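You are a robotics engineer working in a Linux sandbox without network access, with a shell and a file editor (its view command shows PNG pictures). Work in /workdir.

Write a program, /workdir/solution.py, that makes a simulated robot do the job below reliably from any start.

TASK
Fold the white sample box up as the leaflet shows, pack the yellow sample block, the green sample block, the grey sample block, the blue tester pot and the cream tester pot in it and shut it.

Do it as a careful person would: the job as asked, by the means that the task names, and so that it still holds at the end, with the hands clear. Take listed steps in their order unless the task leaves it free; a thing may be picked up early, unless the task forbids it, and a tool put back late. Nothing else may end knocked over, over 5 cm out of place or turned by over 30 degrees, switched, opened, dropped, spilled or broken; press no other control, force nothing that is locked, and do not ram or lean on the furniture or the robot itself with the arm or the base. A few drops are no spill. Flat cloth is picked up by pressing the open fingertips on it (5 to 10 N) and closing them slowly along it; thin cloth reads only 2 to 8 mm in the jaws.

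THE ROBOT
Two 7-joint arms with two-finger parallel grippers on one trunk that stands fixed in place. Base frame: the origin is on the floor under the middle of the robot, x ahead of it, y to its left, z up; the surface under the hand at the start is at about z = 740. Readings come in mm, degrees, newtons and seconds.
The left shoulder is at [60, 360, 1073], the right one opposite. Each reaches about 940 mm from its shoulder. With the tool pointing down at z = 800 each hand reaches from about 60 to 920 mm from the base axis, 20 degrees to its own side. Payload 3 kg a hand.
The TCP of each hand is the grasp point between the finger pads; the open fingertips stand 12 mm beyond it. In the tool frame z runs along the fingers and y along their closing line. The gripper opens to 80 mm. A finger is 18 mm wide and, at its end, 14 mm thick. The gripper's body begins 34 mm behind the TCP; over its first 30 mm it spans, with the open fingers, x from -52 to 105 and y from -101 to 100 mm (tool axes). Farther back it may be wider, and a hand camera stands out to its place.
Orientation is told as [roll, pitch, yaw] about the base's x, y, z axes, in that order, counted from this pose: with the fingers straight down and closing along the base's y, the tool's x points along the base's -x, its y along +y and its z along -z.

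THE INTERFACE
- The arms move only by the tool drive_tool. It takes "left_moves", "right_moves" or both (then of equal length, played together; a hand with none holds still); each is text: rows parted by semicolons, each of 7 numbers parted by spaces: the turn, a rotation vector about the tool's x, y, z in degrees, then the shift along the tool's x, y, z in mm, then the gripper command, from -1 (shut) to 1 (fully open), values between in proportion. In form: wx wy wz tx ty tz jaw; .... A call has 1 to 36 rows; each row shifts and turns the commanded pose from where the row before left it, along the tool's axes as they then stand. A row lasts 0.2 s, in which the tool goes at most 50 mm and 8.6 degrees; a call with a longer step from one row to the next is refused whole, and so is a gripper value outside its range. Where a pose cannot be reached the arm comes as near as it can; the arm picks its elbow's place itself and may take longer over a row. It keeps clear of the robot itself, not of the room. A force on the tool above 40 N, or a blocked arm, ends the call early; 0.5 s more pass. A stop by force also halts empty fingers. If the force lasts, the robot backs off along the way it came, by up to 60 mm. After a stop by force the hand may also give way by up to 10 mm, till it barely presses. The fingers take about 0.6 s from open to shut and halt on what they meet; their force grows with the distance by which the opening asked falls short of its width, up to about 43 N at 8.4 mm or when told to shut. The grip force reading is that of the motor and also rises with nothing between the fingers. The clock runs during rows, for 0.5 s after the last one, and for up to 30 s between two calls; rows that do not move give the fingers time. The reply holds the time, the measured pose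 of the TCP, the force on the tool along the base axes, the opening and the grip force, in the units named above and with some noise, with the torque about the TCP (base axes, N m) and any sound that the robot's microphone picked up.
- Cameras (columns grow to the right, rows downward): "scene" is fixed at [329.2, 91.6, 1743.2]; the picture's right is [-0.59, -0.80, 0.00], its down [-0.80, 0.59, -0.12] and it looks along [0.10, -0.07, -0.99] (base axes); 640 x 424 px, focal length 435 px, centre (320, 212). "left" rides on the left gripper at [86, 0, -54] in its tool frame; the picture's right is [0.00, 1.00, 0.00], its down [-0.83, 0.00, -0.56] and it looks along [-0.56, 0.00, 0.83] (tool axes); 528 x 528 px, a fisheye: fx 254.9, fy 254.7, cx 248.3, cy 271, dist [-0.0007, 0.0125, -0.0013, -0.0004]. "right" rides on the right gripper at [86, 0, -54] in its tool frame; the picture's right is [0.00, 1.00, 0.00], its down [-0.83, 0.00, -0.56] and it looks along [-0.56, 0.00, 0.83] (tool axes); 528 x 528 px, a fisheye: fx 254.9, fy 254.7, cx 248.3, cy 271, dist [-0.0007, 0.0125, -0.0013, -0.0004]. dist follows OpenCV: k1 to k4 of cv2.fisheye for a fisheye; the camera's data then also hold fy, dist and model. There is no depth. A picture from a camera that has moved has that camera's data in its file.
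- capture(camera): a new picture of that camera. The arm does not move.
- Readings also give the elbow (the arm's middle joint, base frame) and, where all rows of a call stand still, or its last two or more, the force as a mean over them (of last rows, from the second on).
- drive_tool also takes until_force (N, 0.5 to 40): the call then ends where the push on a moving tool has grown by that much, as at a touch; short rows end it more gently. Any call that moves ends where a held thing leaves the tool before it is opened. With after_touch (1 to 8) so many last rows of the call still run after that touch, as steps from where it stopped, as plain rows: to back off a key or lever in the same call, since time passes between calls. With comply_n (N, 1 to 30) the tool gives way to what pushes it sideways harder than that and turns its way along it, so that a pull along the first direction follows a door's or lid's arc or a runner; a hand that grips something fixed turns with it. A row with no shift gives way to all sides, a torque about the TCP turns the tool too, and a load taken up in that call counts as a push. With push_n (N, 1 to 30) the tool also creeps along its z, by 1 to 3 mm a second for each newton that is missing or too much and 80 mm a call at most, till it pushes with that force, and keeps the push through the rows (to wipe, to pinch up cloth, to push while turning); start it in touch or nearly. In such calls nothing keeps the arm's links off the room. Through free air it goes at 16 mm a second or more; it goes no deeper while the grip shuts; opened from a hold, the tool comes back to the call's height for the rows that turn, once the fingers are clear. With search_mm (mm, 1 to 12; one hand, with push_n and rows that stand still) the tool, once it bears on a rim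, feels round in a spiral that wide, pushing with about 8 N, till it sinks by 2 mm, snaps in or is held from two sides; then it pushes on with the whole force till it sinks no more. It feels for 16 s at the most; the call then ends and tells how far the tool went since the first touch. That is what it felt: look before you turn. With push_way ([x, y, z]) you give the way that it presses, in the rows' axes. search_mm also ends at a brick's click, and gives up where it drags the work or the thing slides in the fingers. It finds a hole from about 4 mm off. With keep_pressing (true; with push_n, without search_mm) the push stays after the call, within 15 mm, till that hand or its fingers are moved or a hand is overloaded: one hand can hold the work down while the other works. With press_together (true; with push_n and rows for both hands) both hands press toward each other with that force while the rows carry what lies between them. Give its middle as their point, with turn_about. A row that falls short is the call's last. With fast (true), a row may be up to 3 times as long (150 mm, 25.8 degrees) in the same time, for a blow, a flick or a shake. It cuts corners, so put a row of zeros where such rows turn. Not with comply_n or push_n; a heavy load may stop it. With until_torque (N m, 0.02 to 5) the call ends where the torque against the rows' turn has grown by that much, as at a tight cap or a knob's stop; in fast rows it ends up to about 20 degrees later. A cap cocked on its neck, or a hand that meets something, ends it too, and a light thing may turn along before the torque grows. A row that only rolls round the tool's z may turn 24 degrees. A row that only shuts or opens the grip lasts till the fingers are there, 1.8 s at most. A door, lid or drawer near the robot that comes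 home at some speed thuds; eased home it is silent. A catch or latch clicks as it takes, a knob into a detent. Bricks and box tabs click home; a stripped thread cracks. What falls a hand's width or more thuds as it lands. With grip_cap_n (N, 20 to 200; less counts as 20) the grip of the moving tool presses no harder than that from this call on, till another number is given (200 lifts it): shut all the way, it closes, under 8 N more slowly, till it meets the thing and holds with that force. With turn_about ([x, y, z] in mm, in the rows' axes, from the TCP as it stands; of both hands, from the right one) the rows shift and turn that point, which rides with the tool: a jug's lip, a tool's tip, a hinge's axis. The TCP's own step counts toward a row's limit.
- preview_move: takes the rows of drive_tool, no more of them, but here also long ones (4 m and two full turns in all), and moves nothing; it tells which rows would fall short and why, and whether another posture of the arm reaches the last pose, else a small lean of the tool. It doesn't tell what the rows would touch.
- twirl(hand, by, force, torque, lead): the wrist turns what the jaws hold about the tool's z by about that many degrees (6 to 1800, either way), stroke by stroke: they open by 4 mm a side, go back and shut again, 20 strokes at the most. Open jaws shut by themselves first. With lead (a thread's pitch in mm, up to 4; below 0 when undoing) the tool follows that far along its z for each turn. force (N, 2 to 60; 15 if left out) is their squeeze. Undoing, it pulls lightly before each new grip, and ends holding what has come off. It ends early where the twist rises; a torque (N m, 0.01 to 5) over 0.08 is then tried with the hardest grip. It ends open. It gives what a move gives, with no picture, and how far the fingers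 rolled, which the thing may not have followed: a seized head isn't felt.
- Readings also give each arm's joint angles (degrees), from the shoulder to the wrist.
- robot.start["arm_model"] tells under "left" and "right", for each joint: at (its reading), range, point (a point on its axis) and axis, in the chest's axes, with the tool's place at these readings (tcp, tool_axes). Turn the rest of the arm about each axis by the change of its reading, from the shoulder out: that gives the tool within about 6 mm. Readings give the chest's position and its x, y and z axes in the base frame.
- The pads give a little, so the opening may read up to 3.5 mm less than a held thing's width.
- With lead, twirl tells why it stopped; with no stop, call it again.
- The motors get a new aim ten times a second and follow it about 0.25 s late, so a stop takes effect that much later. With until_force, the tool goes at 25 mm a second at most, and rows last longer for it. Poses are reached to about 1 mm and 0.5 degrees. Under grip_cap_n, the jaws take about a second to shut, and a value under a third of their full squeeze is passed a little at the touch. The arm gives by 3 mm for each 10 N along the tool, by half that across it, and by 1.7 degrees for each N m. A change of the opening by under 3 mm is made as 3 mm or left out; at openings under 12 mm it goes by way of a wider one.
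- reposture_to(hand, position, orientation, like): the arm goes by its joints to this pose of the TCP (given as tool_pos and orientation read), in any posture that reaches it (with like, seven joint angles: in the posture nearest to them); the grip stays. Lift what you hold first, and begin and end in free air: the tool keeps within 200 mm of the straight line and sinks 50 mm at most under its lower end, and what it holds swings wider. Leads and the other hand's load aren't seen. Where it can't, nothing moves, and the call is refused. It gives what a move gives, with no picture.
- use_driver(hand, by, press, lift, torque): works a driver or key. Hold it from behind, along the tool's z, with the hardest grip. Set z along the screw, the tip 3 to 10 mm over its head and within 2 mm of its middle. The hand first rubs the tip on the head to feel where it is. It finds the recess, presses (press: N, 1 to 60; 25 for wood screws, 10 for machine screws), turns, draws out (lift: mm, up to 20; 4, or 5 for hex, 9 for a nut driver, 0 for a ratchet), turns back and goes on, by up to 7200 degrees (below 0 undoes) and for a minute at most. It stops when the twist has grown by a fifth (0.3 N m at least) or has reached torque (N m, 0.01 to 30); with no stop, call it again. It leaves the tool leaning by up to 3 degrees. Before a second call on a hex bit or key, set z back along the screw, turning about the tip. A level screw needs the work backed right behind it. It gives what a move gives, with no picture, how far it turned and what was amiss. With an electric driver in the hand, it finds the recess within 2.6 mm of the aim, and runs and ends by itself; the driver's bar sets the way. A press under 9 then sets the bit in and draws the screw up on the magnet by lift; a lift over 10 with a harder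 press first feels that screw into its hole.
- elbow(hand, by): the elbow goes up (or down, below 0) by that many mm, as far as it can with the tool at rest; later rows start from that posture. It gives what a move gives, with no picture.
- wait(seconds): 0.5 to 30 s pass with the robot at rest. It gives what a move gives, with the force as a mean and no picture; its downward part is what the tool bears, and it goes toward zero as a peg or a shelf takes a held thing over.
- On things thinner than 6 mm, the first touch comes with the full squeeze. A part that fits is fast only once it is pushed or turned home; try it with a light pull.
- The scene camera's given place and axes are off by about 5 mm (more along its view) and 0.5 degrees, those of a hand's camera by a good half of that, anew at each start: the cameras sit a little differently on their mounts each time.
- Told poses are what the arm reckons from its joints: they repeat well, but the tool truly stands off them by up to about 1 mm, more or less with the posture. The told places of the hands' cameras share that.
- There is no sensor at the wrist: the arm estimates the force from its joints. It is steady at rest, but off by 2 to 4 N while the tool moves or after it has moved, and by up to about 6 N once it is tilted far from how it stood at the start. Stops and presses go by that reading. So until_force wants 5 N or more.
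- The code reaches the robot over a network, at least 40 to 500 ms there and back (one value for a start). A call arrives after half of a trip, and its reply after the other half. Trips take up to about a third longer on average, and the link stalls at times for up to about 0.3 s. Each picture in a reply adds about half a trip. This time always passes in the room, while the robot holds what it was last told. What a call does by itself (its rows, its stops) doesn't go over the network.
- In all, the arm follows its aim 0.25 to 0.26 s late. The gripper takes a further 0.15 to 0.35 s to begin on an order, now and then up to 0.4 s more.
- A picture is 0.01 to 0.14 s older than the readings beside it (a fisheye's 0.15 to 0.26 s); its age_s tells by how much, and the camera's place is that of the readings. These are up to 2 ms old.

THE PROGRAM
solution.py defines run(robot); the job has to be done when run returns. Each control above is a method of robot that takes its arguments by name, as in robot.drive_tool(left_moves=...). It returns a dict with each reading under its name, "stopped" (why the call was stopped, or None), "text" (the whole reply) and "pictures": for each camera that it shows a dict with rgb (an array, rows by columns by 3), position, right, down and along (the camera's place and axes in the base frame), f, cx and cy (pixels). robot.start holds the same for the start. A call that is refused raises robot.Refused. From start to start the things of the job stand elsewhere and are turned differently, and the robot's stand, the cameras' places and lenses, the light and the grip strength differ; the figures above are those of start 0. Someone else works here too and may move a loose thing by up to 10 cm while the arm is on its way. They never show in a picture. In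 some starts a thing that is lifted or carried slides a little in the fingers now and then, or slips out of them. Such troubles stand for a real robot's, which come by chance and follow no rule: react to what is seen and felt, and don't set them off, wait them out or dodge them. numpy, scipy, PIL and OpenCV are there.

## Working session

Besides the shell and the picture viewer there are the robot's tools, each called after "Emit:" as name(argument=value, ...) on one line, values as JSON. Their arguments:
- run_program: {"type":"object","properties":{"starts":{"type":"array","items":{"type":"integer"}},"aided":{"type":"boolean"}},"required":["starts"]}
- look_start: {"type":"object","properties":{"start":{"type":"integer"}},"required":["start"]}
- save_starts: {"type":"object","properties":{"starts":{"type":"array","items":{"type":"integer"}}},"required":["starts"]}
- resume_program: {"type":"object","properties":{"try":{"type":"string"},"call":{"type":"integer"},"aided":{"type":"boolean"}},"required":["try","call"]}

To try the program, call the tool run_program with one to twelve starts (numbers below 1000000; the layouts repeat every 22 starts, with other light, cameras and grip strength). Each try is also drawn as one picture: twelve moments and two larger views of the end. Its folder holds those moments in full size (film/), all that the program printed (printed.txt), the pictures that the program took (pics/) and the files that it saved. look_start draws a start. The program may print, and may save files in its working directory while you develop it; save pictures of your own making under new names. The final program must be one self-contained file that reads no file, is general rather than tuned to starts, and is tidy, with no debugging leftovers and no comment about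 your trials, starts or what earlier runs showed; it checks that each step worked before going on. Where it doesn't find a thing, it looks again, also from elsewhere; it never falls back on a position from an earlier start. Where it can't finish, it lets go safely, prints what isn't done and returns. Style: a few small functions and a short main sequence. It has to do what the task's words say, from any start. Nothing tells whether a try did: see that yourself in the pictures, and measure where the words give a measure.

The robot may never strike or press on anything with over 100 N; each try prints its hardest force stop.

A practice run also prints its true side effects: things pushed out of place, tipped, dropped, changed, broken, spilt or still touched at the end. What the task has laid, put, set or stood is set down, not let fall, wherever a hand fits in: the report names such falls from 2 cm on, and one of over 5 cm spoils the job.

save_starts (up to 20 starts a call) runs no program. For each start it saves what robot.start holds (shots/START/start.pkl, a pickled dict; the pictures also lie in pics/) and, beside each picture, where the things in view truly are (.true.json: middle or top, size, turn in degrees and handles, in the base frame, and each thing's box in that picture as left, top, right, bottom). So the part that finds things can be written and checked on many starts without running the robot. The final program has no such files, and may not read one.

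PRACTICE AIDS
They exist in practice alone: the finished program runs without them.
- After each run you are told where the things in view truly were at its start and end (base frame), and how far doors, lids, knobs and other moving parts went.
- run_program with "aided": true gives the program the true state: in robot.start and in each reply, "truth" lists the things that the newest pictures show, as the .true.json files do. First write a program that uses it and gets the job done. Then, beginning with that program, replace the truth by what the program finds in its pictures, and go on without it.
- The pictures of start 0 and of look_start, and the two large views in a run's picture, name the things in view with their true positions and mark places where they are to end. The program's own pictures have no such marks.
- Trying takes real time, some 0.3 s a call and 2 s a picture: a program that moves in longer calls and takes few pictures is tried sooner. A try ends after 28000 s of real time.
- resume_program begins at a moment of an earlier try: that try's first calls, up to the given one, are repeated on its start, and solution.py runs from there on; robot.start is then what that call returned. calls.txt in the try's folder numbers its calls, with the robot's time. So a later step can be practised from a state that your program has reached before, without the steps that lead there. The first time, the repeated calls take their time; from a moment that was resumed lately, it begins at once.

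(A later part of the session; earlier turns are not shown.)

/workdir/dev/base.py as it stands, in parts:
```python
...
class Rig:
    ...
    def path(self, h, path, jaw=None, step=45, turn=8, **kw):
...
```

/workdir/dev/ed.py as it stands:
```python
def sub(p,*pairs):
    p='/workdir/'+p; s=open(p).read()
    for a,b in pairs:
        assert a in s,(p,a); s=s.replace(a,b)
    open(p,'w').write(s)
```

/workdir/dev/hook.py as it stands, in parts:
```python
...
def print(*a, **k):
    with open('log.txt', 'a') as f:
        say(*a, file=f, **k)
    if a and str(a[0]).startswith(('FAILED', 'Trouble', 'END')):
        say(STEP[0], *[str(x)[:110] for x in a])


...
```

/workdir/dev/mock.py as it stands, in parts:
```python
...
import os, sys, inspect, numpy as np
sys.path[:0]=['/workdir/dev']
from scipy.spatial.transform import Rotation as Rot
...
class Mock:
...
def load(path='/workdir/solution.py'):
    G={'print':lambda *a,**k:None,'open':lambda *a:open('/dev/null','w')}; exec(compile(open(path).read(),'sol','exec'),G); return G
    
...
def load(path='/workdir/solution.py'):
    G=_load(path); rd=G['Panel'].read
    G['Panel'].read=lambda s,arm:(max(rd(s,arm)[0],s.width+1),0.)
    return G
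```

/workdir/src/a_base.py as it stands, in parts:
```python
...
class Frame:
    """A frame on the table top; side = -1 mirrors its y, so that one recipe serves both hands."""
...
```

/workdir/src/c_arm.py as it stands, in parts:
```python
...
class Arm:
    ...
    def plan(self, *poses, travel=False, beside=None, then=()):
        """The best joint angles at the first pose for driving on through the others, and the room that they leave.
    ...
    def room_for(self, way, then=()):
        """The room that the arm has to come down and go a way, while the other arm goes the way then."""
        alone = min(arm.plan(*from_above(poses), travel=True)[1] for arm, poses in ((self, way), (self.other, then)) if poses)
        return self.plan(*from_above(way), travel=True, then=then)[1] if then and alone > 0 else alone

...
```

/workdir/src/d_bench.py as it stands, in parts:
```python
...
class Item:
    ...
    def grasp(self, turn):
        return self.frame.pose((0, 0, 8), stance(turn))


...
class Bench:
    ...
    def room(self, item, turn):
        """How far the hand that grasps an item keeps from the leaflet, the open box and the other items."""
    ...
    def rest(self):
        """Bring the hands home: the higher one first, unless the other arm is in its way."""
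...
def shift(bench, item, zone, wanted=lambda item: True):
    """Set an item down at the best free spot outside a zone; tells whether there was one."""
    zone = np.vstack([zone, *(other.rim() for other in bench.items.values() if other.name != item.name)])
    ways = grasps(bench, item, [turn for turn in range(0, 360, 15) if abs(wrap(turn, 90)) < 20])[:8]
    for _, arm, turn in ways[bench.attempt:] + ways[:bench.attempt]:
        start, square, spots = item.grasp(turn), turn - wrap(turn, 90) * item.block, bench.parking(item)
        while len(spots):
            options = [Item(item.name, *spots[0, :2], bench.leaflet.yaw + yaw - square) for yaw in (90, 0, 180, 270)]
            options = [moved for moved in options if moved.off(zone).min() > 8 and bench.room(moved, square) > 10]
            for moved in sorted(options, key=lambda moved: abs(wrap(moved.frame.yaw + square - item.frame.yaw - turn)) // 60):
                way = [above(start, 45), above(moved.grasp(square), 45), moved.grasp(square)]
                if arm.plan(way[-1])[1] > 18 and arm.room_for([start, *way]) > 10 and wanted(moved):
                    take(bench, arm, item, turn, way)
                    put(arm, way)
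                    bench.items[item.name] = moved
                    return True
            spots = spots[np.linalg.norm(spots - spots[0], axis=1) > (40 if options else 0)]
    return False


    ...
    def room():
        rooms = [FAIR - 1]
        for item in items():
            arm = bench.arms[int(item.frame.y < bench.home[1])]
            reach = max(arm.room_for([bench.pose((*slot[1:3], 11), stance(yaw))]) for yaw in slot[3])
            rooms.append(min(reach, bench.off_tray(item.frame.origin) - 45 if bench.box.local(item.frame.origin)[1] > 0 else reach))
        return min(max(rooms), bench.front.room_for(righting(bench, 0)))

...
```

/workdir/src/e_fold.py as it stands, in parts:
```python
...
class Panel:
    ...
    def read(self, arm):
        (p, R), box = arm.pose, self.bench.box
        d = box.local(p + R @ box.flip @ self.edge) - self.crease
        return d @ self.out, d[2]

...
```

```bash
cd /workdir && grep -v '^      q' /tmp/dry13.txt | cut -c1-120 | head -30;  grep -v '^      q' /tmp/dry5.txt | cut -c1-120 | head -16; cat dev/why.py | head -40
```

```text
  1:(264,-85)27/3 3s
  2:(154,-86)27/1 1s
  2 fold_side green right 90 [511. -93.  59.] -> [ 510. -391.  760.]
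  2 fold_side cream left 0 [ 523.  122. -141.] -> [607. 273. 760.]
  2 fold_side grey  left 0 [542. 260. -36.] -> [535. 270. 760.]
  3:(184,-66)30/1 1s
  3 fold_ear grey  left 180 [535. 270. 362.] -> [511. 269. 760.]
  3 fold_ear cream left 0 [607. 273. 182.] -> [736.  25. 760.]
  4:(184,-66)19/1 2s
  5:(184,-66)30/1 1s
  6:(184,-66)19/1 3s
  7:(184,-66)32/1 0s
  8:(189,-231)31/1 1s
  8 raise_back cream left 0 [736.  25. 182.] -> [728. 241. 760.]
{'yello': [417.0, -244.0, -78.0], 'green': [510.0, -391.0, 2.0], 'grey ': [511.0, 269.0, 2.0], 'blue ': [503.0, 3.0, 130
1:(264,-85)27/3 2:(154,-86)27/1 3:(184,-66)30/1 4:(184,-66)19/1 5:(184,-66)30/1 6:(184,-66)19/1 7:(184,-66)32/1 8:(189,-
13 side 1 leaf [445, 39, 92.0] TROUBLE 8 raise_back there is no free spot for a sample {'shift': 8, 'slide': 3, 'carry_t
   5 fold_ear/fold_ear | door 9 l@ld99;
  1:(262,25)23/27 8s
  1 fold_side yello right 90 [583. -51.  71.] -> [ 607. -343.  760.]
  1 fold_side blue  left 0 [587. 103. 147.] -> [ 627. -146.  760.]
  1 fold_side cream left 0 [622. 237.  -9.] -> [577. 125. 760.]
  2:(133,-58)8/56 11s
  2 fold_side cream left 0 [577. 125. 188.] -> [552. 304. 760.]
  2 fold_side blue  right 0 [ 627. -146.  278.] -> [ 639. -399.  760.]
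  2 fold_side green right 0 [ 710. -228.  -80.] -> [ 735. -398.  760.]
{'yello': [607.0, -343.0, 98.0], 'green': [735.0, -398.0, 278.0], 'grey ': [569.0, 22.0, 0.0], 'blue ': [639.0, -399.0, 
1:(262,25)23/27 2:(133,-58)8/56
5 side 1 leaf [502, 42, 98.0] TROUBLE 2 fold_side there is no free spot for a sample {'shift': 10, 'slide': 1, 'carry_tr
   0 get_ready/tour | arm 11 plate/l7@rr398;
import numpy as np
from scipy.spatial.distance import cdist
def install(G):
    A=G['Arm']; go=A.go
    def explain(self,poses,beside):
        opts=[G['postures'](self.mirror@p,self.mirror@R@self.mirror) for p,R in poses]
        print('  ',self.name,np.round(poses[0][0]),[len(o) for o in opts],'hand',[round(self.bench.off_fixtures(p+G['HAND']@R.T).min()) for p,R in poses])
        if not all(map(len,opts)): return
        q=st=opts[0]; parts=[]; r=G['RADII']; L=G['LIMITS']; gaps=G['gaps']
        def comp(q):
            c,h=(p@self.mirror for p in G['balls'](q)); o,oh=(p@self.other.mirror for p in G['balls'](beside[None]))
            return np.array([(self.bench.off_fixtures(c)-r).min(1),((gaps(c,o)-r).min(2)-5-r).min(1),3*np.minimum((gaps(h,o)-r).min((1,2)),(gaps(c,oh).min(2)-r).min(1)),3*np.minimum(q-L[0],L[1]-q).min(1),3*(q[:,3]-30),8+abs(q[:,5])])
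        for l in opts: q=l[cdist(q,l).argmin(1)]; parts.append(comp(q))
        P=np.min(parts,0); W=np.argmin(parts,0); T=np.min([comp(st+s*(self.joints-st)) for s in (.2,.4,.6,.8)],0)+10; N='fix arm hand lim q4 q6'.split()
        for i in [np.argmax(np.minimum(P,T+5).min(0)-999*(f*st[:,1]<0)) for f in (1,-1)]: print('     q',st[i].round().astype(int),'el',(G['balls'](st[i:i+1])[0][0,2]@self.mirror).round().astype(int),*['%s@%d=%d'%(n,w,v) for n,v,w in zip(N,P[:,i],W[:,i]) if v<25],*['T%s=%d'%(n,v) for n,v in zip(N,T[:,i]) if v<20])
    def go2(self,pose,*later,**k):
        try: go(self,pose,*later,**k)
        except G['Trouble']:
            explain(self,(pose,*later),self.other.joints)
            if k.get('then'):
                q=self.plan(pose,*later,travel=True,then=k['then'])[0]
                p,R=later[-1]; l=G['postures'](self.mirror@p,self.mirror@R@self.mirror)
                if q is not None: q=l[cdist(q[None],l).argmin()]; print('     now',self.other.joints.round()); print('     holder',q.round().astype(int)); explain(self.other,G['from_above'](k['then']),q)
            raise
    A.go=go2
```

```bash
cd /workdir && cat > dev/park.py <<'E'
import sys,pickle,glob,json; sys.path[:0]=['.','dev']
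import numpy as np
from mock import Mock
LEAF=json.load(open('dev/leaf.json'))
def setup(s,box,items):
    G={'note':lambda *a:None}; exec(compile(''.join(open(f).read() for f in sorted(glob.glob('src/[a-e]_*.py'))),'sol','exec'),G)
    st=pickle.load(open(f'shots/{s}/start.pkl','rb')); Frame=G['Frame']; L=Frame(*LEAF[str(s%22)])
    m=Mock(st['left_joint angles'],st['right_joint angles'],(L(0,96,0)[:2],L.yaw)); m.tag=lambda:''
    b=G['Bench'](m); b.leaflet=L; b.end={12:392,13:442,5:492,1:542,20:542}.get(s%22,392)-52; b.rest(); b.box=Frame(*box)
    b.back,b.front=b.arms[::b.box.side]; b.items={n:G['Item'](n,*v) for n,v in zip(G['COLOURS'],items)}
    return G,b
if __name__=='__main__':
  for s,box,items,k in ((13,(634,-66,2,1),[(417,-244,-78),(510,-391,2),(511,269,2),(503,3,130),(728,241,182)],3),(5,(770,26,8,1),[(607,-343,98),(735,-398,278),(569,22,0),(639,-399,278),(552,304,188)],2)):
    G,b=setup(s,box,items); it=list(b.items.values())[k]
    for sc,arm,t in G['grasps'](b,it,[t for t in range(0,360,15) if abs(G['wrap'](t,90))<20])[:10]:
        print(s,round(sc),arm.name,t,round(b.room(it,t)),round(arm.plan(it.grasp(t))[1]),round(arm.room_for([it.grasp(t)])))
    for arm in b.arms:
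        print(arm.name,'reach map (rows x, cols y=-480..360 step 40)')
        for x in range(480,860,40):
            print(x,''.join('%3d'%max(-9,min(99,max(arm.plan(G['Item']('pot',x,y,b.leaflet.yaw+a).grasp(0))[1] for a in (0,90,180,270)))) for y in range(-480,361,40)))
E
python3 dev/park.py
```

```text
13 9 right 75 21 9 9
13 4 left 75 21 4 0
left reach map (rows x, cols y=-480..360 step 40)
480  -9 -9 -9 -9 -9 -9 -9 -9 -6 -4 -4 -6 -9 -2  3  4  5  7  8 12 30 31
520  -9 -9 -9 -9 -9  1  8 16 21 23 21 18 16 27 32 30 29 28 22 23 31 30
560  -9 -9 -9 -9 -9 -9 30 32 34 42 38 37 36 34 35 31 30 29 30 30 30 30
600  -9 -9 -9 -9 -9 -9 -9 32 30 32 37 36 35 39 34 31 33 31 30 30 30 32
640  -9 -9 -9 -9 -9 -9 -9 -9 32 32 40 37 36 36 37 34 35 35 35 34 34 36
680  -9 -9 -9 -9 -9 -9 -9 -9 -9 32 33 39 36 33 35 35 34 34 34 33 36 37
720  -9 -9 -9 -9 -9 -9 -9 -9 -9 -9  6 32 37 32 35 36 33 36 34 34 36 35
760  -9 -9 -9 -9 -9 -9 -9 -9 -9 -9 -9 -9 23 36 33 35 35 34 34 35 34 35
800  -9 -9 -9 -9 -9 -9 -9 -9 -9 -9 -9 -9 -9 -9 28 32 34 34 32 35 34 34
840  -9 -9 -9 -9 -9 -9 -9 -9 -9 -9 -9 -9 -9 -9 -9 -9 -9 22 30 33 34 32
right reach map (rows x, cols y=-480..360 step 40)
480  17 29 31 31 34 38 29 10  3 -2 -1 -9 -8 -5 -3 -2 -1 -2 -6 -9 -9 -9
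520  17 23 31 32 36 41 45 29 29 30 32 18 21 24 25 27 27 21 18  9 -9 -9
560  17 27 34 37 39 44 45 35 39 41 45 48 50 52 54 54 32 32 33 -9 -9 -9
600  17 31 38 40 43 47 49 52 55 56 60 61 65 66 68 43 32 32 -9 -9 -9 -9
640  17 31 43 45 47 49 52 54 56 59 60 63 66 68 57 33 32 -9 -9 -9 -9 -9
680  17 32 46 48 49 52 53 56 58 60 62 66 68 64 32 32 -9 -9 -9 -9 -9 -9
720  17 31 47 51 52 54 56 59 60 61 65 67 61 32  6 -9 -9 -9 -9 -9 -9 -9
760  17 34 47 55 57 59 60 53 64 66 69 48 23 -9 -9 -9 -9 -9 -9 -9 -9 -9
800  17 46 47 59 53 41 54 67 69 56 30 -9 -9 -9 -9 -9 -9 -9 -9 -9 -9 -9
840  17 30 32 42 55 57 44 21 -9 -9 -9 -9 -9 -9 -9 -9 -9 -9 -9 -9 -9 -9
5 13 left 180 33 13 8
5 2 right 180 33 2 2
5 -2 left 165 27 13 9
5 -3 left 195 33 12 9
5 -13 right 165 27 2 2
5 -13 right 195 33 2 2
left reach map (rows x, cols y=-480..360 step 40)
480  -9 -9 -9 -9 -9 -2 -9 -9 -9 -9 -9 -9 -9 -9 -9 -9 -9 -9 -9 -9  3 21
520  -9 -9 -9 -9 -9 -9 -9 -9 -9 -9 -9 -9 -9 -9 -9 -3  1  6 11 16 29 31
560  -9 -9 -9 -9 -9 -9 -9 -9 -9 -5  0  3  6  5 13 25 31 29 30 25 29 30
600  -9 -9 -9 -9 -9 -9 -9  0 10 17 28 29 30 30 31 34 35 32 31 29 29 29
640  -9 -9 -9 -9 -9 -9 -9 -9 29 34 39 49 56 49 46 42 39 37 36 34 33 33
680  -9 -9 -9 -9 -9 -9 -9 -9 -9 32 37 34 50 56 51 47 44 41 37 38 35 38
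720  -9 -9 -9 -9 -9 -9 -9 -9 -9 -9  6 34 32 58 57 52 49 45 39 37 39 39
760  -9 -9 -9 -9 -9 -9 -9 -9 -9 -9 -9 -9 23 33 49 59 55 45 38 37 37 35
800  -9 -9 -9 -9 -9 -9 -9 -9 -9 -9 -9 -9 -9 -9 12 29 49 50 44 38 33 37
840  -9 -9 -9 -9 -9 -9 -9 -9 -9 -9 -9 -9 -9 -9 -9 -9 -9  8 33 35 34 34
right reach map (rows x, cols y=-480..360 step 40)
480  -9  5 30 28 34 35 14 -9 -9 -9 -9 -9 -9 -9 -9 -9 -9 -9 -9 -9 -9 -9
520  -9  5 23 32 35 39 19 -7 -9 -9 -9 -9 -9 -9 -9 -9 -9 -9 -9 -9 -9 -9
560  -9  5 26 35 39 43 25 13  1  2  6  4 -8 -2  2  7 11 11  3 -9 -9 -9
600  -9  5 30 35 43 46 33 27 31 32 29 30 23 29 33 38 32 19 -9 -9 -9 -9
640  -9  5 31 35 47 49 34 30 35 40 45 50 54 57 42 38 32 -9 -9 -9 -9 -9
680  -9  5 31 35 50 49 45 55 58 58 54 45 63 49 32 32 -9 -9 -9 -9 -9 -9
720  -9  5 30 35 48 40 55 59 58 44 40 66 52 31  6 -9 -9 -9 -9 -9 -9 -9
760  -9  5 32 35 34 44 55 53 39 39 65 43 23 -9 -9 -9 -9 -9 -9 -9 -9 -9
800  -9  5 30 31 35 41 35 33 49 46 26 -9 -9 -9 -9 -9 -9 -9 -9 -9 -9 -9
840  -9  5 31 31 33 33 44 17 -9 -9 -9 -9 -9 -9 -9 -9 -9 -9 -9 -9 -9 -9
```

```bash
cd /workdir && cat > /tmp/e3.py <<'E'
import sys; sys.path[:0]=['/workdir/dev']
from ed import sub
sub('src/d_bench.py',
("""        while len(spots):
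""","""        least = min(10, arm.room_for([start]) - 2)
        while len(spots) and least > 0:
"""),
("arm.room_for([start, *way]) > 10 and","arm.room_for([start, *way]) > least and"))
E
python3 /tmp/e3.py; time ./dv 5 13
```

```text
1:(262,25)23/27 2:(133,-58)8/56 3:(143,-41)29/5 4:(183,-36)18/1 5:(163,-38)31/2 6:(203,-33)27/3 7:(183,-36)32/1 8:(188,-201)33/1 9:(188,-201)32/1 10:(252,-198)24/3 11:(153,-201)23/1 12:(193,-201)30/1 13:(247,-151)43/1 14:(247,-151)33/1 15:(187,-40)31/48 16:(247,-151)43/1 17:(247,-151)21/1 18:(188,-151)35/1
5 side 1 leaf [502, 42, 98.0] ok {'shift': 8, 'slide': 11, 'carry_tray': 5}
 0 get_ready/tour | arm 11 plate/l7@rr398;
 2 fold_side/scoop | arm 18 l6/plate@rd13;
1:(264,-85)27/3 2:(154,-86)27/1 3:(184,-66)30/1 4:(184,-66)19/1 5:(184,-66)30/1 6:(184,-66)19/1 7:(184,-66)32/1 8:(189,-231)31/1 9:(189,-231)29/1 10:(254,-230)24/3 11:(174,-230)18/3 12:(194,-231)45/1 13:(249,-181)31/1 14:(249,-181)33/1 15:(209,-102)21/30 16:(249,-181)42/1 17:(189,-103)33/34 18:(189,-181)29/1
13 side 1 leaf [445, 39, 92.0] ok {'shift': 7, 'slide': 7, 'carry_tray': 6}
 5 fold_ear/fold_ear | door 9 l@ld99;
 11 fold_wing/fold_up | door 8 l@lr209;
 12 set_upright/rest | door 8 l@ld210;
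real	2m25.695s
user	4m34.072s
sys	0m0.424s
```

```bash
cd /workdir && ./mk && python3 -c "import solution"
```

```text
(no output)
```

Emit:
run_program(starts=[1,5,13,20], aided=true)

```text
start 1: the program ran to its end; ended at 1251 s after 614 calls; force stops 5, the hardest at 53 N; side effects: ap scrap was pushed out of place; sample box roll is still touched; blue tester pot was let fall 4 cm into its place; picture: runs/073_start1/film.png
truly, at the start (base frame, mm): white sample box middle [734.0, 64.0, 742.0], turned 164.0 degrees; yellow sample block middle [447.0, -153.0, 749.0], turned -168.0 degrees; white sample box inside top [734.0, 63.0, 743.0], turned 164.0 degrees; green sample block middle [523.0, 6.0, 749.0], turned -103.0 degrees; grey sample block middle [545.0, 124.0, 749.0], turned 68.0 degrees; blue tester pot middle [599.0, 259.0, 749.0], turned 72.0 degrees; cream tester pot middle [594.0, 326.0, 749.0], turned 15.0 degrees; white sample box right front ear middle [662.0, 196.0, 742.0], turned to 0.0 degrees (shut 90.0, open 0.0); white sample box lid flap middle [654.0, -225.0, 741.0], turned to -0.0 degrees (shut 90.0, open 0.0); white sample box lid middle [680.0, -133.0, 741.0], turned to 0.1 degrees (shut 90.0, open 0.0); white sample box right lid wing middle [587.0, -111.0, 741.0], turned to 0.0 degrees (shut 90.0, open 0.0); leaflet middle [356.0, 133.0, 873.0], turned 85.0 degrees; white sample box left lid wing middle [770.0, -162.0, 741.0], turned to 0.0 degrees (shut 90.0, open 0.0); white sample box inner wall middle [777.0, 217.0, 742.0], turned to 0.0 degrees (shut 90.0, open 0.0); white sample box right side middle [633.0, 93.0, 742.0], turned to -0.0 degrees (shut 90.0, open 0.0); white sample box wall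 top middle [770.0, 192.0, 742.0], turned to 0.0 degrees (shut 90.0, open 0.0)
truly, at the end (base frame, mm): white sample box middle [607.0, -88.0, 741.0], turned -174.0 degrees; yellow sample block middle [576.0, -434.0, 749.0], turned -84.0 degrees; white sample box inside top [607.0, -90.0, 743.0], turned -174.0 degrees; green sample block middle [538.0, 278.0, 749.0], turned -95.0 degrees; grey sample block middle [655.0, 245.0, 749.0], turned 85.0 degrees; blue tester pot middle [535.0, 17.0, 749.0], turned 50.0 degrees; cream tester pot middle [594.0, 326.0, 749.0], turned 15.0 degrees; white sample box wall top middle [599.0, -10.0, 788.0], turned to 93.8 degrees (shut 90.0, open 0.0); white sample box front wall middle [598.0, -7.0, 765.0], turned to 89.4 degrees (shut 90.0, open 0.0); white sample box inner wall middle [599.0, -14.0, 765.0], turned to 85.3 degrees (shut 90.0, open 0.0); white sample box right side middle [526.0, -97.0, 765.0], turned to 90.0 degrees (shut 90.0, open 0.0); white sample box left side middle [688.0, -79.0, 765.0], turned to 89.9 degrees (shut 90.0, open 0.0); white sample box right back ear middle [561.0, -174.0, 765.0], turned to 85.9 degrees (shut 90.0, open 0.0); leaflet middle [356.0, 133.0, 873.0], turned 85.0 degrees; white sample box left back ear middle [671.0, -162.0, 765.0], turned to 85.8 degrees (shut 90.0, open 0.0); white sample box back wall middle [618.0, -193.0, 742.0], turned to 0.0 degrees (shut 90.0, open 0.0)
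truly, parts that move: white sample box right front ear turns from 90 (shut) to 0 (open) degrees: 0 at the start, -24.7 to 146.1 on the way, 89.6 at the end; white sample box lid flap turns from 90 (shut) to 0 (open) degrees: -0 at the start, -0 to -0 on the way, 0 at the end; white sample box lid turns from 90 (shut) to 0 (open) degrees: 0.1 at the start, -0.1 to 0.7 on the way, -0 at the end; white sample box right lid wing turns from 90 (shut) to 0 (open) degrees: 0 at the start, 0 to 0.1 on the way, 0.1 at the end; white sample box left lid wing turns from 90 (shut) to 0 (open) degrees: 0 at the start, 0 to 0.1 on the way, 0.1 at the end; white sample box inner wall turns from 90 (shut) to 0 (open) degrees: 0 at the start, -1.3 to 108.5 on the way, 85.3 at the end; white sample box right side turns from 90 (shut) to 0 (open) degrees: -0 at the start, -0 to 144.9 on the way, 90 at the end; white sample box wall top turns from 90 (shut) to 0 (open) degrees: 0 at the start, -0.3 to 97.7 on the way, 93.8 at the end
8 Trouble: the left arm was held up
8 Trouble: the left arm was held up
8 Trouble: the left arm was held up
8 Trouble: the right arm was held up
8 Trouble: the right arm was held up
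8 FAILED AssertionError() []
8 END 614 rfe=90 rbe=85 rs=89 ls=89 lfe=90 lbe=85 fw=89 wt=94 iw=86

start 5: the program ran to its end; ended at 1813 s after 913 calls; force stops 0; side effects: none; picture: runs/073_start5/film.png
truly, at the start (base frame, mm): white sample box middle [734.0, 27.0, 741.0], turned 0.0 degrees; yellow sample block middle [583.0, -51.0, 751.0], turned 71.0 degrees; white sample box inside top [734.0, 28.0, 743.0], turned 0.0 degrees; green sample block middle [710.0, -228.0, 749.0], turned -80.0 degrees; grey sample block middle [569.0, 22.0, 749.0], turned 0.0 degrees; blue tester pot middle [587.0, 103.0, 751.0], turned 147.0 degrees; cream tester pot middle [622.0, 237.0, 752.0], turned -9.0 degrees; white sample box left lid wing middle [638.0, 234.0, 741.0], turned to -0.0 degrees (shut 90.0, open 0.0); white sample box lid middle [733.0, 232.0, 741.0], turned to 0.0 degrees (shut 90.0, open 0.0); white sample box lid flap middle [732.0, 327.0, 741.0], turned to 0.0 degrees (shut 90.0, open 0.0); white sample box left back ear middle [628.0, 131.0, 741.0], turned to 0.0 degrees (shut 90.0, open 0.0); white sample box left front ear middle [629.0, -81.0, 741.0], turned to 0.0 degrees (shut 90.0, open 0.0); white sample box inner wall middle [735.0, -132.0, 741.0], turned to -0.0 degrees (shut 90.0, open 0.0); white sample box back wall middle [733.0, 132.0, 741.0], turned to 0.0 degrees (shut 90.0, open 0.0); white sample box wall top middle [735.0, -106.0, 741.0], turned to -0.0 degrees (shut 90.0, open 0.0); sprayer pump barrel middle [396.0, -393.0, 815.0], turned 120.0 degrees
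truly, at the end (base frame, mm): white sample box middle [769.0, 24.0, 742.0], turned 5.0 degrees; yellow sample block middle [610.0, -349.0, 749.0], turned 98.0 degrees; white sample box inside top [769.0, 26.0, 743.0], turned 5.0 degrees; green sample block middle [677.0, -376.0, 749.0], turned 8.0 degrees; grey sample block middle [569.0, 22.0, 749.0], turned 0.0 degrees; blue tester pot middle [618.0, -399.0, 749.0], turned 46.0 degrees; cream tester pot middle [552.0, 295.0, 749.0], turned -170.0 degrees; white sample box left back ear middle [673.0, 120.0, 765.0], turned to -8.9 degrees (shut 90.0, open 0.0); white sample box left lid wing middle [655.0, 222.0, 742.0], turned to 0.1 degrees (shut 90.0, open 0.0); white sample box lid middle [750.0, 228.0, 741.0], turned to 0.0 degrees (shut 90.0, open 0.0); white sample box lid flap middle [741.0, 323.0, 742.0], turned to 0.0 degrees (shut 90.0, open 0.0); orange scrap tray middle [660.0, -480.0, 752.0], turned 90.0 degrees; white sample box back wall middle [759.0, 129.0, 741.0], turned to -0.0 degrees (shut 90.0, open 0.0); white sample box right lid wing middle [844.0, 240.0, 742.0], turned to 0.1 degrees (shut 90.0, open 0.0); brass gland middle [710.0, -670.0, 855.0], turned 90.0 degrees; worn piston seal middle [780.0, -520.0, 747.0], turned 90.0 degrees
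truly, parts that move: white sample box left lid wing turns from 90 (shut) to 0 (open) degrees: -0 at the start, -0 to 0.1 on the way, 0.1 at the end; white sample box lid turns from 90 (shut) to 0 (open) degrees: 0 at the start, 0 to 0 on the way, 0 at the end; white sample box lid flap turns from 90 (shut) to 0 (open) degrees: 0 at the start, 0 to 0 on the way, 0 at the end; white sample box left back ear turns from 90 (shut) to 0 (open) degrees: 0 at the start, -21.3 to 0.1 on the way, -8.9 at the end; white sample box left front ear turns from 90 (shut) to 0 (open) degrees: 0 at the start, -21.3 to 0 on the way, -8.9 at the end; white sample box inner wall turns from 90 (shut) to 0 (open) degrees: -0 at the start, -0 to -0 on the way, -0 at the end; white sample box back wall turns from 90 (shut) to 0 (open) degrees: 0 at the start, -0.1 to 0 on the way, -0 at the end; white sample box wall top turns from 90 (shut) to 0 (open) degrees: -0 at the start, -0 to -0 on the way, -0 at the end
1 Trouble: the box does not come to lie clear
1 Trouble: the box does not come to lie clear
2 Trouble: there is no free spot for a sample
2 Trouble: there is no free spot for a sample
2 Trouble: there is no free spot for a sample
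2 Trouble: there is no free spot for a sample
2 Trouble: there is no free spot for a sample
2 FAILED AssertionError() []
2 END 913 lbe=-9 lfe=-9 ls=86

start 13: the program ran to its end; ended at 3359 s after 1608 calls; force stops 0; side effects: none; picture: runs/073_start13/film.png
truly, at the start (base frame, mm): white sample box middle [710.0, -209.0, 742.0], turned 9.0 degrees; yellow sample block middle [417.0, -244.0, 749.0], turned -78.0 degrees; white sample box inside top [710.0, -207.0, 743.0], turned 9.0 degrees; green sample block middle [511.0, -93.0, 749.0], turned 59.0 degrees; grey sample block middle [542.0, 260.0, 749.0], turned -36.0 degrees; blue tester pot middle [503.0, 3.0, 749.0], turned 130.0 degrees; cream tester pot middle [523.0, 122.0, 749.0], turned -141.0 degrees; white sample box lid flap middle [665.0, 88.0, 741.0], turned to -0.0 degrees (shut 90.0, open 0.0); white sample box lid middle [679.0, -6.0, 741.0], turned to 0.1 degrees (shut 90.0, open 0.0); white sample box left lid wing middle [585.0, -18.0, 741.0], turned to 0.0 degrees (shut 90.0, open 0.0); white sample box right lid wing middle [773.0, 11.0, 741.0], turned to 0.0 degrees (shut 90.0, open 0.0); white sample box left front ear middle [623.0, -331.0, 742.0], turned to 0.0 degrees (shut 90.0, open 0.0); white sample box left side middle [606.0, -225.0, 742.0], turned to -0.0 degrees (shut 90.0, open 0.0); leaflet middle [349.0, 36.0, 873.0], turned 92.0 degrees; white sample box front wall middle [726.0, -313.0, 742.0], turned to 0.0 degrees (shut 90.0, open 0.0); white sample box wall top middle [731.0, -340.0, 742.0], turned to 0.0 degrees (shut 90.0, open 0.0)
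truly, at the end (base frame, mm): white sample box middle [617.0, -252.0, 788.0], turned 4.0 degrees; yellow sample block middle [417.0, -244.0, 749.0], turned -78.0 degrees; white sample box inside top [617.0, -249.0, 788.0], turned 4.0 degrees; green sample block middle [507.0, -387.0, 749.0], turned 2.0 degrees; grey sample block middle [511.0, 271.0, 749.0], turned 2.0 degrees; blue tester pot middle [567.0, -399.0, 749.0], turned 135.0 degrees; cream tester pot middle [688.0, 289.0, 749.0], turned -134.0 degrees; white sample box back wall middle [611.0, -161.0, 742.0], turned to 35.0 degrees (shut 90.0, open 0.0); white sample box right back ear middle [667.0, -169.0, 762.0], turned to 86.1 degrees (shut 90.0, open 0.0); white sample box left back ear middle [557.0, -176.0, 762.0], turned to 85.8 degrees (shut 90.0, open 0.0); white sample box lid middle [604.0, -62.0, 742.0], turned to -0.2 degrees (shut 90.0, open 0.0); white sample box right lid wing middle [681.0, -53.0, 760.0], turned to 88.5 degrees (shut 90.0, open 0.0); white sample box left lid wing middle [527.0, -64.0, 760.0], turned to 88.9 degrees (shut 90.0, open 0.0); white sample box right side middle [698.0, -233.0, 808.0], turned to 89.1 degrees (shut 90.0, open 0.0); white sample box left side middle [535.0, -244.0, 808.0], turned to 89.4 degrees (shut 90.0, open 0.0); white sample box lid flap middle [598.0, 27.0, 756.0], turned to 50.3 degrees (shut 90.0, open 0.0)
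truly, parts that move: white sample box lid flap turns from 90 (shut) to 0 (open) degrees: -0 at the start, -0 to 96.6 on the way, 50.3 at the end; white sample box lid turns from 90 (shut) to 0 (open) degrees: 0.1 at the start, -0.3 to 1.1 on the way, -0.2 at the end; white sample box left lid wing turns from 90 (shut) to 0 (open) degrees: 0 at the start, 0 to 157.1 on the way, 88.9 at the end; white sample box right lid wing turns from 90 (shut) to 0 (open) degrees: 0 at the start, 0 to 148.2 on the way, 88.5 at the end; white sample box left front ear turns from 90 (shut) to 0 (open) degrees: 0 at the start, -21.3 to 146 on the way, 89.6 at the end; white sample box left side turns from 90 (shut) to 0 (open) degrees: -0 at the start, -0 to 143.6 on the way, 89.4 at the end; white sample box front wall turns from 90 (shut) to 0 (open) degrees: 0 at the start, -0.1 to 90.5 on the way, 89.4 at the end; white sample box wall top turns from 90 (shut) to 0 (open) degrees: 0 at the start, -0.3 to 97.1 on the way, 89 at the end
2 Trouble: a sample slipped out of the fingers
2 Trouble: the box does not come to lie clear
2 Trouble: the box does not come to lie clear
3 Trouble: the cream tester pot was not grasped
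12 Trouble: the box has been moved
12 Trouble: the box has been moved
12 Trouble: the box has been moved
12 Trouble: the box has been moved
12 Trouble: the box has been moved
12 FAILED AssertionError() []
12 END 1608 lbe=87 lfe=90 ls=90 rs=89 rbe=86 rfe=90 wt=89 fw=89 iw=90 tilt=35 bw=35 lf=51 llw=89 rlw=88

start 20: the program ran to its end; ended at 1996 s after 997 calls; force stops 0; side effects: none; picture: runs/073_start20/film.png
truly, at the start (base frame, mm): white sample box middle [744.0, 167.0, 742.0], turned -10.0 degrees; yellow sample block middle [533.0, 152.0, 749.0], turned 63.0 degrees; white sample box inside top [744.0, 168.0, 743.0], turned -10.0 degrees; green sample block middle [572.0, 378.0, 749.0], turned 165.0 degrees; grey sample block middle [531.0, -108.0, 749.0], turned 29.0 degrees; blue tester pot middle [504.0, 32.0, 749.0], turned 66.0 degrees; cream tester pot middle [535.0, 237.0, 749.0], turned -178.0 degrees; leaflet middle [351.0, 144.0, 873.0], turned 93.0 degrees; white sample box left back ear middle [658.0, 288.0, 742.0], turned to -0.0 degrees (shut 90.0, open 0.0); sprayer pump barrel middle [346.0, -343.0, 815.0], turned 120.0 degrees; white sample box left side middle [640.0, 184.0, 742.0], turned to -0.0 degrees (shut 90.0, open 0.0); white sample box left front ear middle [622.0, 78.0, 742.0], turned to 0.0 degrees (shut 90.0, open 0.0); white sample box left lid wing middle [685.0, 388.0, 741.0], turned to 0.0 degrees (shut 90.0, open 0.0); white sample box inner wall middle [717.0, 10.0, 742.0], turned to 0.0 degrees (shut 90.0, open 0.0); white sample box wall top middle [721.0, 36.0, 742.0], turned to 0.0 degrees (shut 90.0, open 0.0); white sample box front wall middle [726.0, 63.0, 742.0], turned to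 0.0 degrees (shut 90.0, open 0.0)
truly, at the end (base frame, mm): white sample box middle [623.0, -153.0, 788.0], turned 4.0 degrees; yellow sample block middle [578.0, -321.0, 749.0], turned -177.0 degrees; white sample box inside top [623.0, -150.0, 789.0], turned 4.0 degrees; green sample block middle [572.0, 378.0, 749.0], turned 165.0 degrees; grey sample block middle [518.0, -339.0, 749.0], turned -87.0 degrees; blue tester pot middle [515.0, -287.0, 749.0], turned 173.0 degrees; cream tester pot middle [521.0, 386.0, 749.0], turned -149.0 degrees; white sample box back wall middle [616.0, -63.0, 742.0], turned to 35.3 degrees (shut 90.0, open 0.0); white sample box left back ear middle [563.0, -79.0, 761.0], turned to 86.8 degrees (shut 90.0, open 0.0); white sample box right back ear middle [672.0, -69.0, 762.0], turned to 85.7 degrees (shut 90.0, open 0.0); white sample box lid middle [609.0, 37.0, 742.0], turned to -0.2 degrees (shut 90.0, open 0.0); white sample box left lid wing middle [531.0, 34.0, 760.0], turned to 88.5 degrees (shut 90.0, open 0.0); white sample box right lid wing middle [686.0, 46.0, 760.0], turned to 88.0 degrees (shut 90.0, open 0.0); white sample box left side middle [541.0, -145.0, 808.0], turned to 91.0 degrees (shut 90.0, open 0.0); white sample box right side middle [704.0, -133.0, 808.0], turned to 89.2 degrees (shut 90.0, open 0.0); white sample box lid flap middle [602.0, 126.0, 756.0], turned to 49.0 degrees (shut 90.0, open 0.0)
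truly, parts that move: white sample box left back ear turns from 90 (shut) to 0 (open) degrees: -0 at the start, -22.9 to 146 on the way, 86.8 at the end; white sample box left side turns from 90 (shut) to 0 (open) degrees: -0 at the start, -0 to 144.2 on the way, 91 at the end; white sample box left front ear turns from 90 (shut) to 0 (open) degrees: 0 at the start, -22.9 to 145.7 on the way, 89.6 at the end; white sample box left lid wing turns from 90 (shut) to 0 (open) degrees: 0 at the start, 0 to 157.3 on the way, 88.5 at the end; white sample box inner wall turns from 90 (shut) to 0 (open) degrees: 0 at the start, -1.3 to 107.5 on the way, 89.3 at the end; white sample box wall top turns from 90 (shut) to 0 (open) degrees: 0 at the start, -0.3 to 97.9 on the way, 89.9 at the end; white sample box front wall turns from 90 (shut) to 0 (open) degrees: 0 at the start, -1.2 to 90.5 on the way, 89.4 at the end; white sample box back wall turns from 90 (shut) to 0 (open) degrees: -0.1 at the start, -1.1 to 39.4 on the way, 35.3 at the end
10 Trouble: the card did not fold
12 Trouble: the box has been moved
12 Trouble: the box has been moved
12 Trouble: the box has been moved
12 Trouble: the box has been moved
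12 Trouble: the box has been moved
12 FAILED AssertionError() []
12 END 997 lfe=90 lbe=87 ls=91 rs=89 rfe=90 rbe=87 fw=89 wt=90 iw=89 tilt=36 bw=35 lf=49 llw=88 rlw=88
```

```bash
cd /workdir; cat > pq <<'E'
#!/bin/bash
# pq RUN START FROM TO : compact log of steps FROM..TO
./pr $1 $2 | awk -v a=$3 -v b=$4 '/^==/{p=($2>=a&&$2<=b)} p' | sed -E 's/  +/ /g; s/ (4|104):[-0-9.]+//g; s/ 8:[-0-9.]+//g; s/ call / /; s/ sample block| tester pot//; s/\[ /[/' | cut -c1-${W:-170}
E
chmod +x pq; W=250 ./pq 73 1 8 8; ./pq 73 5 1 1 | head -24
```

```text
== 8 fold the back wall up t=1075 cpu=219
 534 box [621.9 4.9 -4.9] 120:0.87 (-2.1 -0.1 0.1) fw=89 lfe=90 rbe=85 wt=89
 took blue left 40.5 blue(-1.5 0.2 -65.7)
 !! 544 ['shift:713', 'put:680'] stopped in row 15 (left hand): the force on the tool passed its limit [] [29, 32, 8, 116, -10, 33, 46] [-55, 40, 82, 90, -39, 85, 29]
Trouble: the left arm was held up
 555 box [606.8 -88.1 5.9] 120:0.66 (-0.2 -0.1 -0.1) iw=90 ls=89 rfe=90 rs=89
 items 5 yellow(-19.8 85.0 -10.6)
 !! 563 ['g:1252', 'take:670'] stopped in row 2 (left hand): the force on the tool passed its limit a [] [30, 32, 6, 119, -2, 26, -142] [-55, 40, 82, 90, -39, 85, 29]
Trouble: the left arm was held up
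 572 box [606.2 -86.4 5.7] 120:0.66 (-0.8 0.5 -0.3)
 items 5 yellow(-19.8 85.0 -10.6)
 !! 579 ['g:1252', 'take:669'] stopped in row 2 (left hand): the force on the tool passed its limit a [] [29, 32, 7, 118, -6, 30, -140] [-55, 40, 82, 90, -39, 85, 29]
Trouble: the left arm was held up
 588 box [607.2 -87.8 5.8] 120:0.65 (0.2 0.2 -0.2) iw=86 wt=94
 items 5 yellow(-19.8 85.0 -10.6)
 !! 595 ['g:1252', 'take:669'] stopped in row 2 (right hand): the force on the tool passed its limit [] [2, 13, 5, 92, -1, 74, 7] [-12, 53, 54, 110, -58, 50, -95]
Trouble: the right arm was held up
 604 box [606.4 -87.7 5.9] 120:0.65 (-0.6 0.3 -0.1) wt=92
 items 5 yellow(-19.8 85.0 -10.6)
 !! 611 ['g:1252', 'take:669'] stopped in row 2 (right hand): the force on the tool passed its limit [] [2, 13, 5, 92, -1, 74, 7] [-14, 55, 56, 109, -60, 52, -108]
Trouble: the right arm was held up
FAILED AssertionError() []
 wt=94
END 614 rfe=90 rbe=85 rs=89 ls=89 lfe=90 lbe=85 fw=89 wt=94 iw=86
== 1 fold a side up t=67 cpu=11
 44 box [732.5 25.6 0. ] 120:0.49 (-1.5 -1.4 0.0)
 took yellow right 39.5 yellow(0.8 -2.5 0.8)
 66 box [7.328e+02 2.540e+01 2.000e-01] 120:0.57 (-1.2 -1.6 0.2)
 took blue left 40.6 blue(0.3 -0.1 47.1)
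 88 box [7.328e+02 2.590e+01 2.000e-01] 120:0.56 (-1.2 -1.1 0.2)
 took cream left 40.6 cream(0.8 0.7 20.0)
 110 box [7.328e+02 2.560e+01 2.000e-01] 120:0.63 (-1.2 -1.4 0.2)
 129 box [747.6 23.5 2. ] 120:0.61 (-1.4 -0.5 0.0)
 148 box [755.2 23. 3.3] 120:0.62 (-0.8 -1.0 0.3)
 167 box [757.1 22.3 3.5] 120:0.62 (-0.9 -1.7 -0.5)
 186 box [758.4 22.5 3.8] 120:0.62 (-0.6 -1.5 -0.2)
 205 box [759.2 22.2 3.7] 120:0.61 (-0.8 -0.8 -0.3)
 224 box [759.9 22.2 3.7] 120:0.61 (-1.1 -0.8 -0.3)
 243 box [760.1 22.2 3.8] 120:0.62 (-0.9 -0.8 -0.2)
 262 box [760.7 22. 3.8] 120:0.61 (-1.3 -1.0 -0.2)
 281 box [760.6 22.1 3.8] 120:0.62 (-1.4 -1.9 -0.2)
 300 box [760.6 22.1 3.7] 120:0.62 (-1.4 -0.9 -0.3)
 319 box [760.3 22.1 3.6] 120:0.62 (-1.7 -0.9 -0.4)
 338 box [760.6 22.1 3.6] 120:0.62 (-1.4 -0.9 -0.4)
Trouble: the box does not come to lie clear
 357 box [760.6 22. 3.6] 120:0.61 (-1.4 -1.0 -0.4)
 376 box [760.6 22.1 3.6] 120:0.61 (-1.4 -0.9 -0.4)
 395 box [761.2 21.8 3.6] 120:0.62 (-0.8 -2.2 -0.4)
```

```bash
cd /workdir && ./pr 73 20 | awk '/^==/{p=($2>=10)} p' | sed -E 's/  +/ /g' | cut -c1-130 | head -24;  ./pq 73 13 2 3 | awk 'NR<9 || /Trouble|==|took/' | head -40
```

```text
== 10 fold a wing in t=1262 cpu=240
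 call 600 box [ 656.3 -164.2 2.9] 4:0.11 8:0.87 120:0.87 (0.3 -19.2 -0.1)
 call 619 box [ 694.5 -171.2 2.6] 4:0.97 4:0.66 104:0.97 104:0.66 8:0.71 120:0.84 (0.5 -16.2 -0.4) tilt=36
 call 638 box [ 705.4 -172.4 2.6] 4:0.97 4:0.59 104:0.97 104:0.59 8:0.85 120:0.85 (0.4 -16.4 -0.4) bw=37
 call 657 box [ 711.7 -173.2 2.5] 4:0.97 4:0.59 104:0.97 104:0.63 8:0.84 120:0.84 (-0.3 -16.2 -0.5)
 scoop 0.2 0.0 4.6 -2.0
Trouble: the card did not fold
 call 701 box [ 7.113e+02 -1.733e+02 4.000e-01] 4:0.53 4:0.89 104:0.53 104:0.89 8:0.85 120:0.85 (-1.7 -16.3 -0.6)
 scoop 0.1 -0.2 4.9 -3.2
== 11 fold a wing in t=1538 cpu=283
 call 753 box [ 7.154e+02 -1.737e+02 7.000e-01] 4:0.50 4:0.90 104:0.50 104:0.90 8:0.83 120:0.83 (0.4 -16.7 -0.3) llw=7
 took blue tester pot right 40.6 blue(-1.4 -1.8 9.6)
 call 775 box [ 715.6 -173.4 0.8] 4:0.00 4:0.86 104:0.02 104:0.86 8:0.83 120:0.83 (0.6 -16.4 -0.2)
 took yellow sample block right 54.6 yellow(0.2 -0.8 0.3)
 call 797 box [ 721. -177.3 3.8] 4:0.00 4:0.87 104:0.00 104:0.87 8:0.83 120:0.83 (2.0 -16.3 0.8)
 call 816 box [ 638.7 -171. 4.9] 4:0.97 4:0.36 104:0.97 104:0.57 8:0.80 120:0.85 (1.7 -16.0 -0.1) llw=88
 call 835 box [ 627.9 -169.8 4.3] 4:0.97 4:0.67 104:0.97 104:0.68 8:0.86 120:0.86 (1.9 -15.8 0.3) bw=35
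 call 854 box [ 627.2 -170.1 4.5] 4:0.97 4:0.69 104:0.97 104:0.70 8:0.85 120:0.85 (3.2 -16.1 0.5)
 call 873 box [ 624.4 -169.5 4.1] 4:0.97 4:0.63 104:0.97 104:0.67 8:0.85 120:0.85 (1.4 -15.5 0.1)
 call 892 box [ 622.4 -169.2 3.7] 4:0.97 4:0.67 104:0.97 104:0.69 8:0.85 120:0.85 (0.4 -15.2 -0.3)
 scoop 0.2 -0.5 4.2 -0.1
== 12 set the box on its base t=1869 cpu=344
 call 936 box [ 621.9 -165.6 3.9] 4:0.52 4:0.91 104:0.55 104:0.91 8:0.58 120:0.58 8:0.58 120:0.58 8:0.14 120:0.34 (-1.1 -12.6 -0.1
Trouble: the box has been moved
== 2 fold a side up t=257 cpu=47
 127 box [721.5 -89.9 3. ] 120:0.86 (0.5 -0.9 -0.0) lbe=-9 lfe=-9
 took green right 39.4 green(-0.4 -1.4 -0.2)
 !! 137 ['shift:713', 'put:680'] stopped in row 4 (right hand): the held thing left the tool; the comma [] [30, 17, -18, 88, 6, 76, 11] [-107, -30, 139, 133, 42, 30, -144
Trouble: a sample slipped out of the fingers
 147 box [721.5 -89.8 3. ] 120:0.86 (0.5 -0.8 -0.0) ls=86
 took green right 39.4 green(-0.2 -1.2 -0.6)
 169 box [721.5 -89.7 3. ] 120:0.86 (0.5 -0.7 -0.0)
 took cream left 40.4 cream(0.8 -0.2 -42.7)
 took grey left 39.4 grey(-2.4 -0.1 -1.4)
Trouble: the box does not come to lie clear
Trouble: the box does not come to lie clear
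== 3 fold an ear in t=1847 cpu=450
 took grey left 54.4 grey(2.7 0.1 -0.4)
Trouble: the cream was not grasped
```

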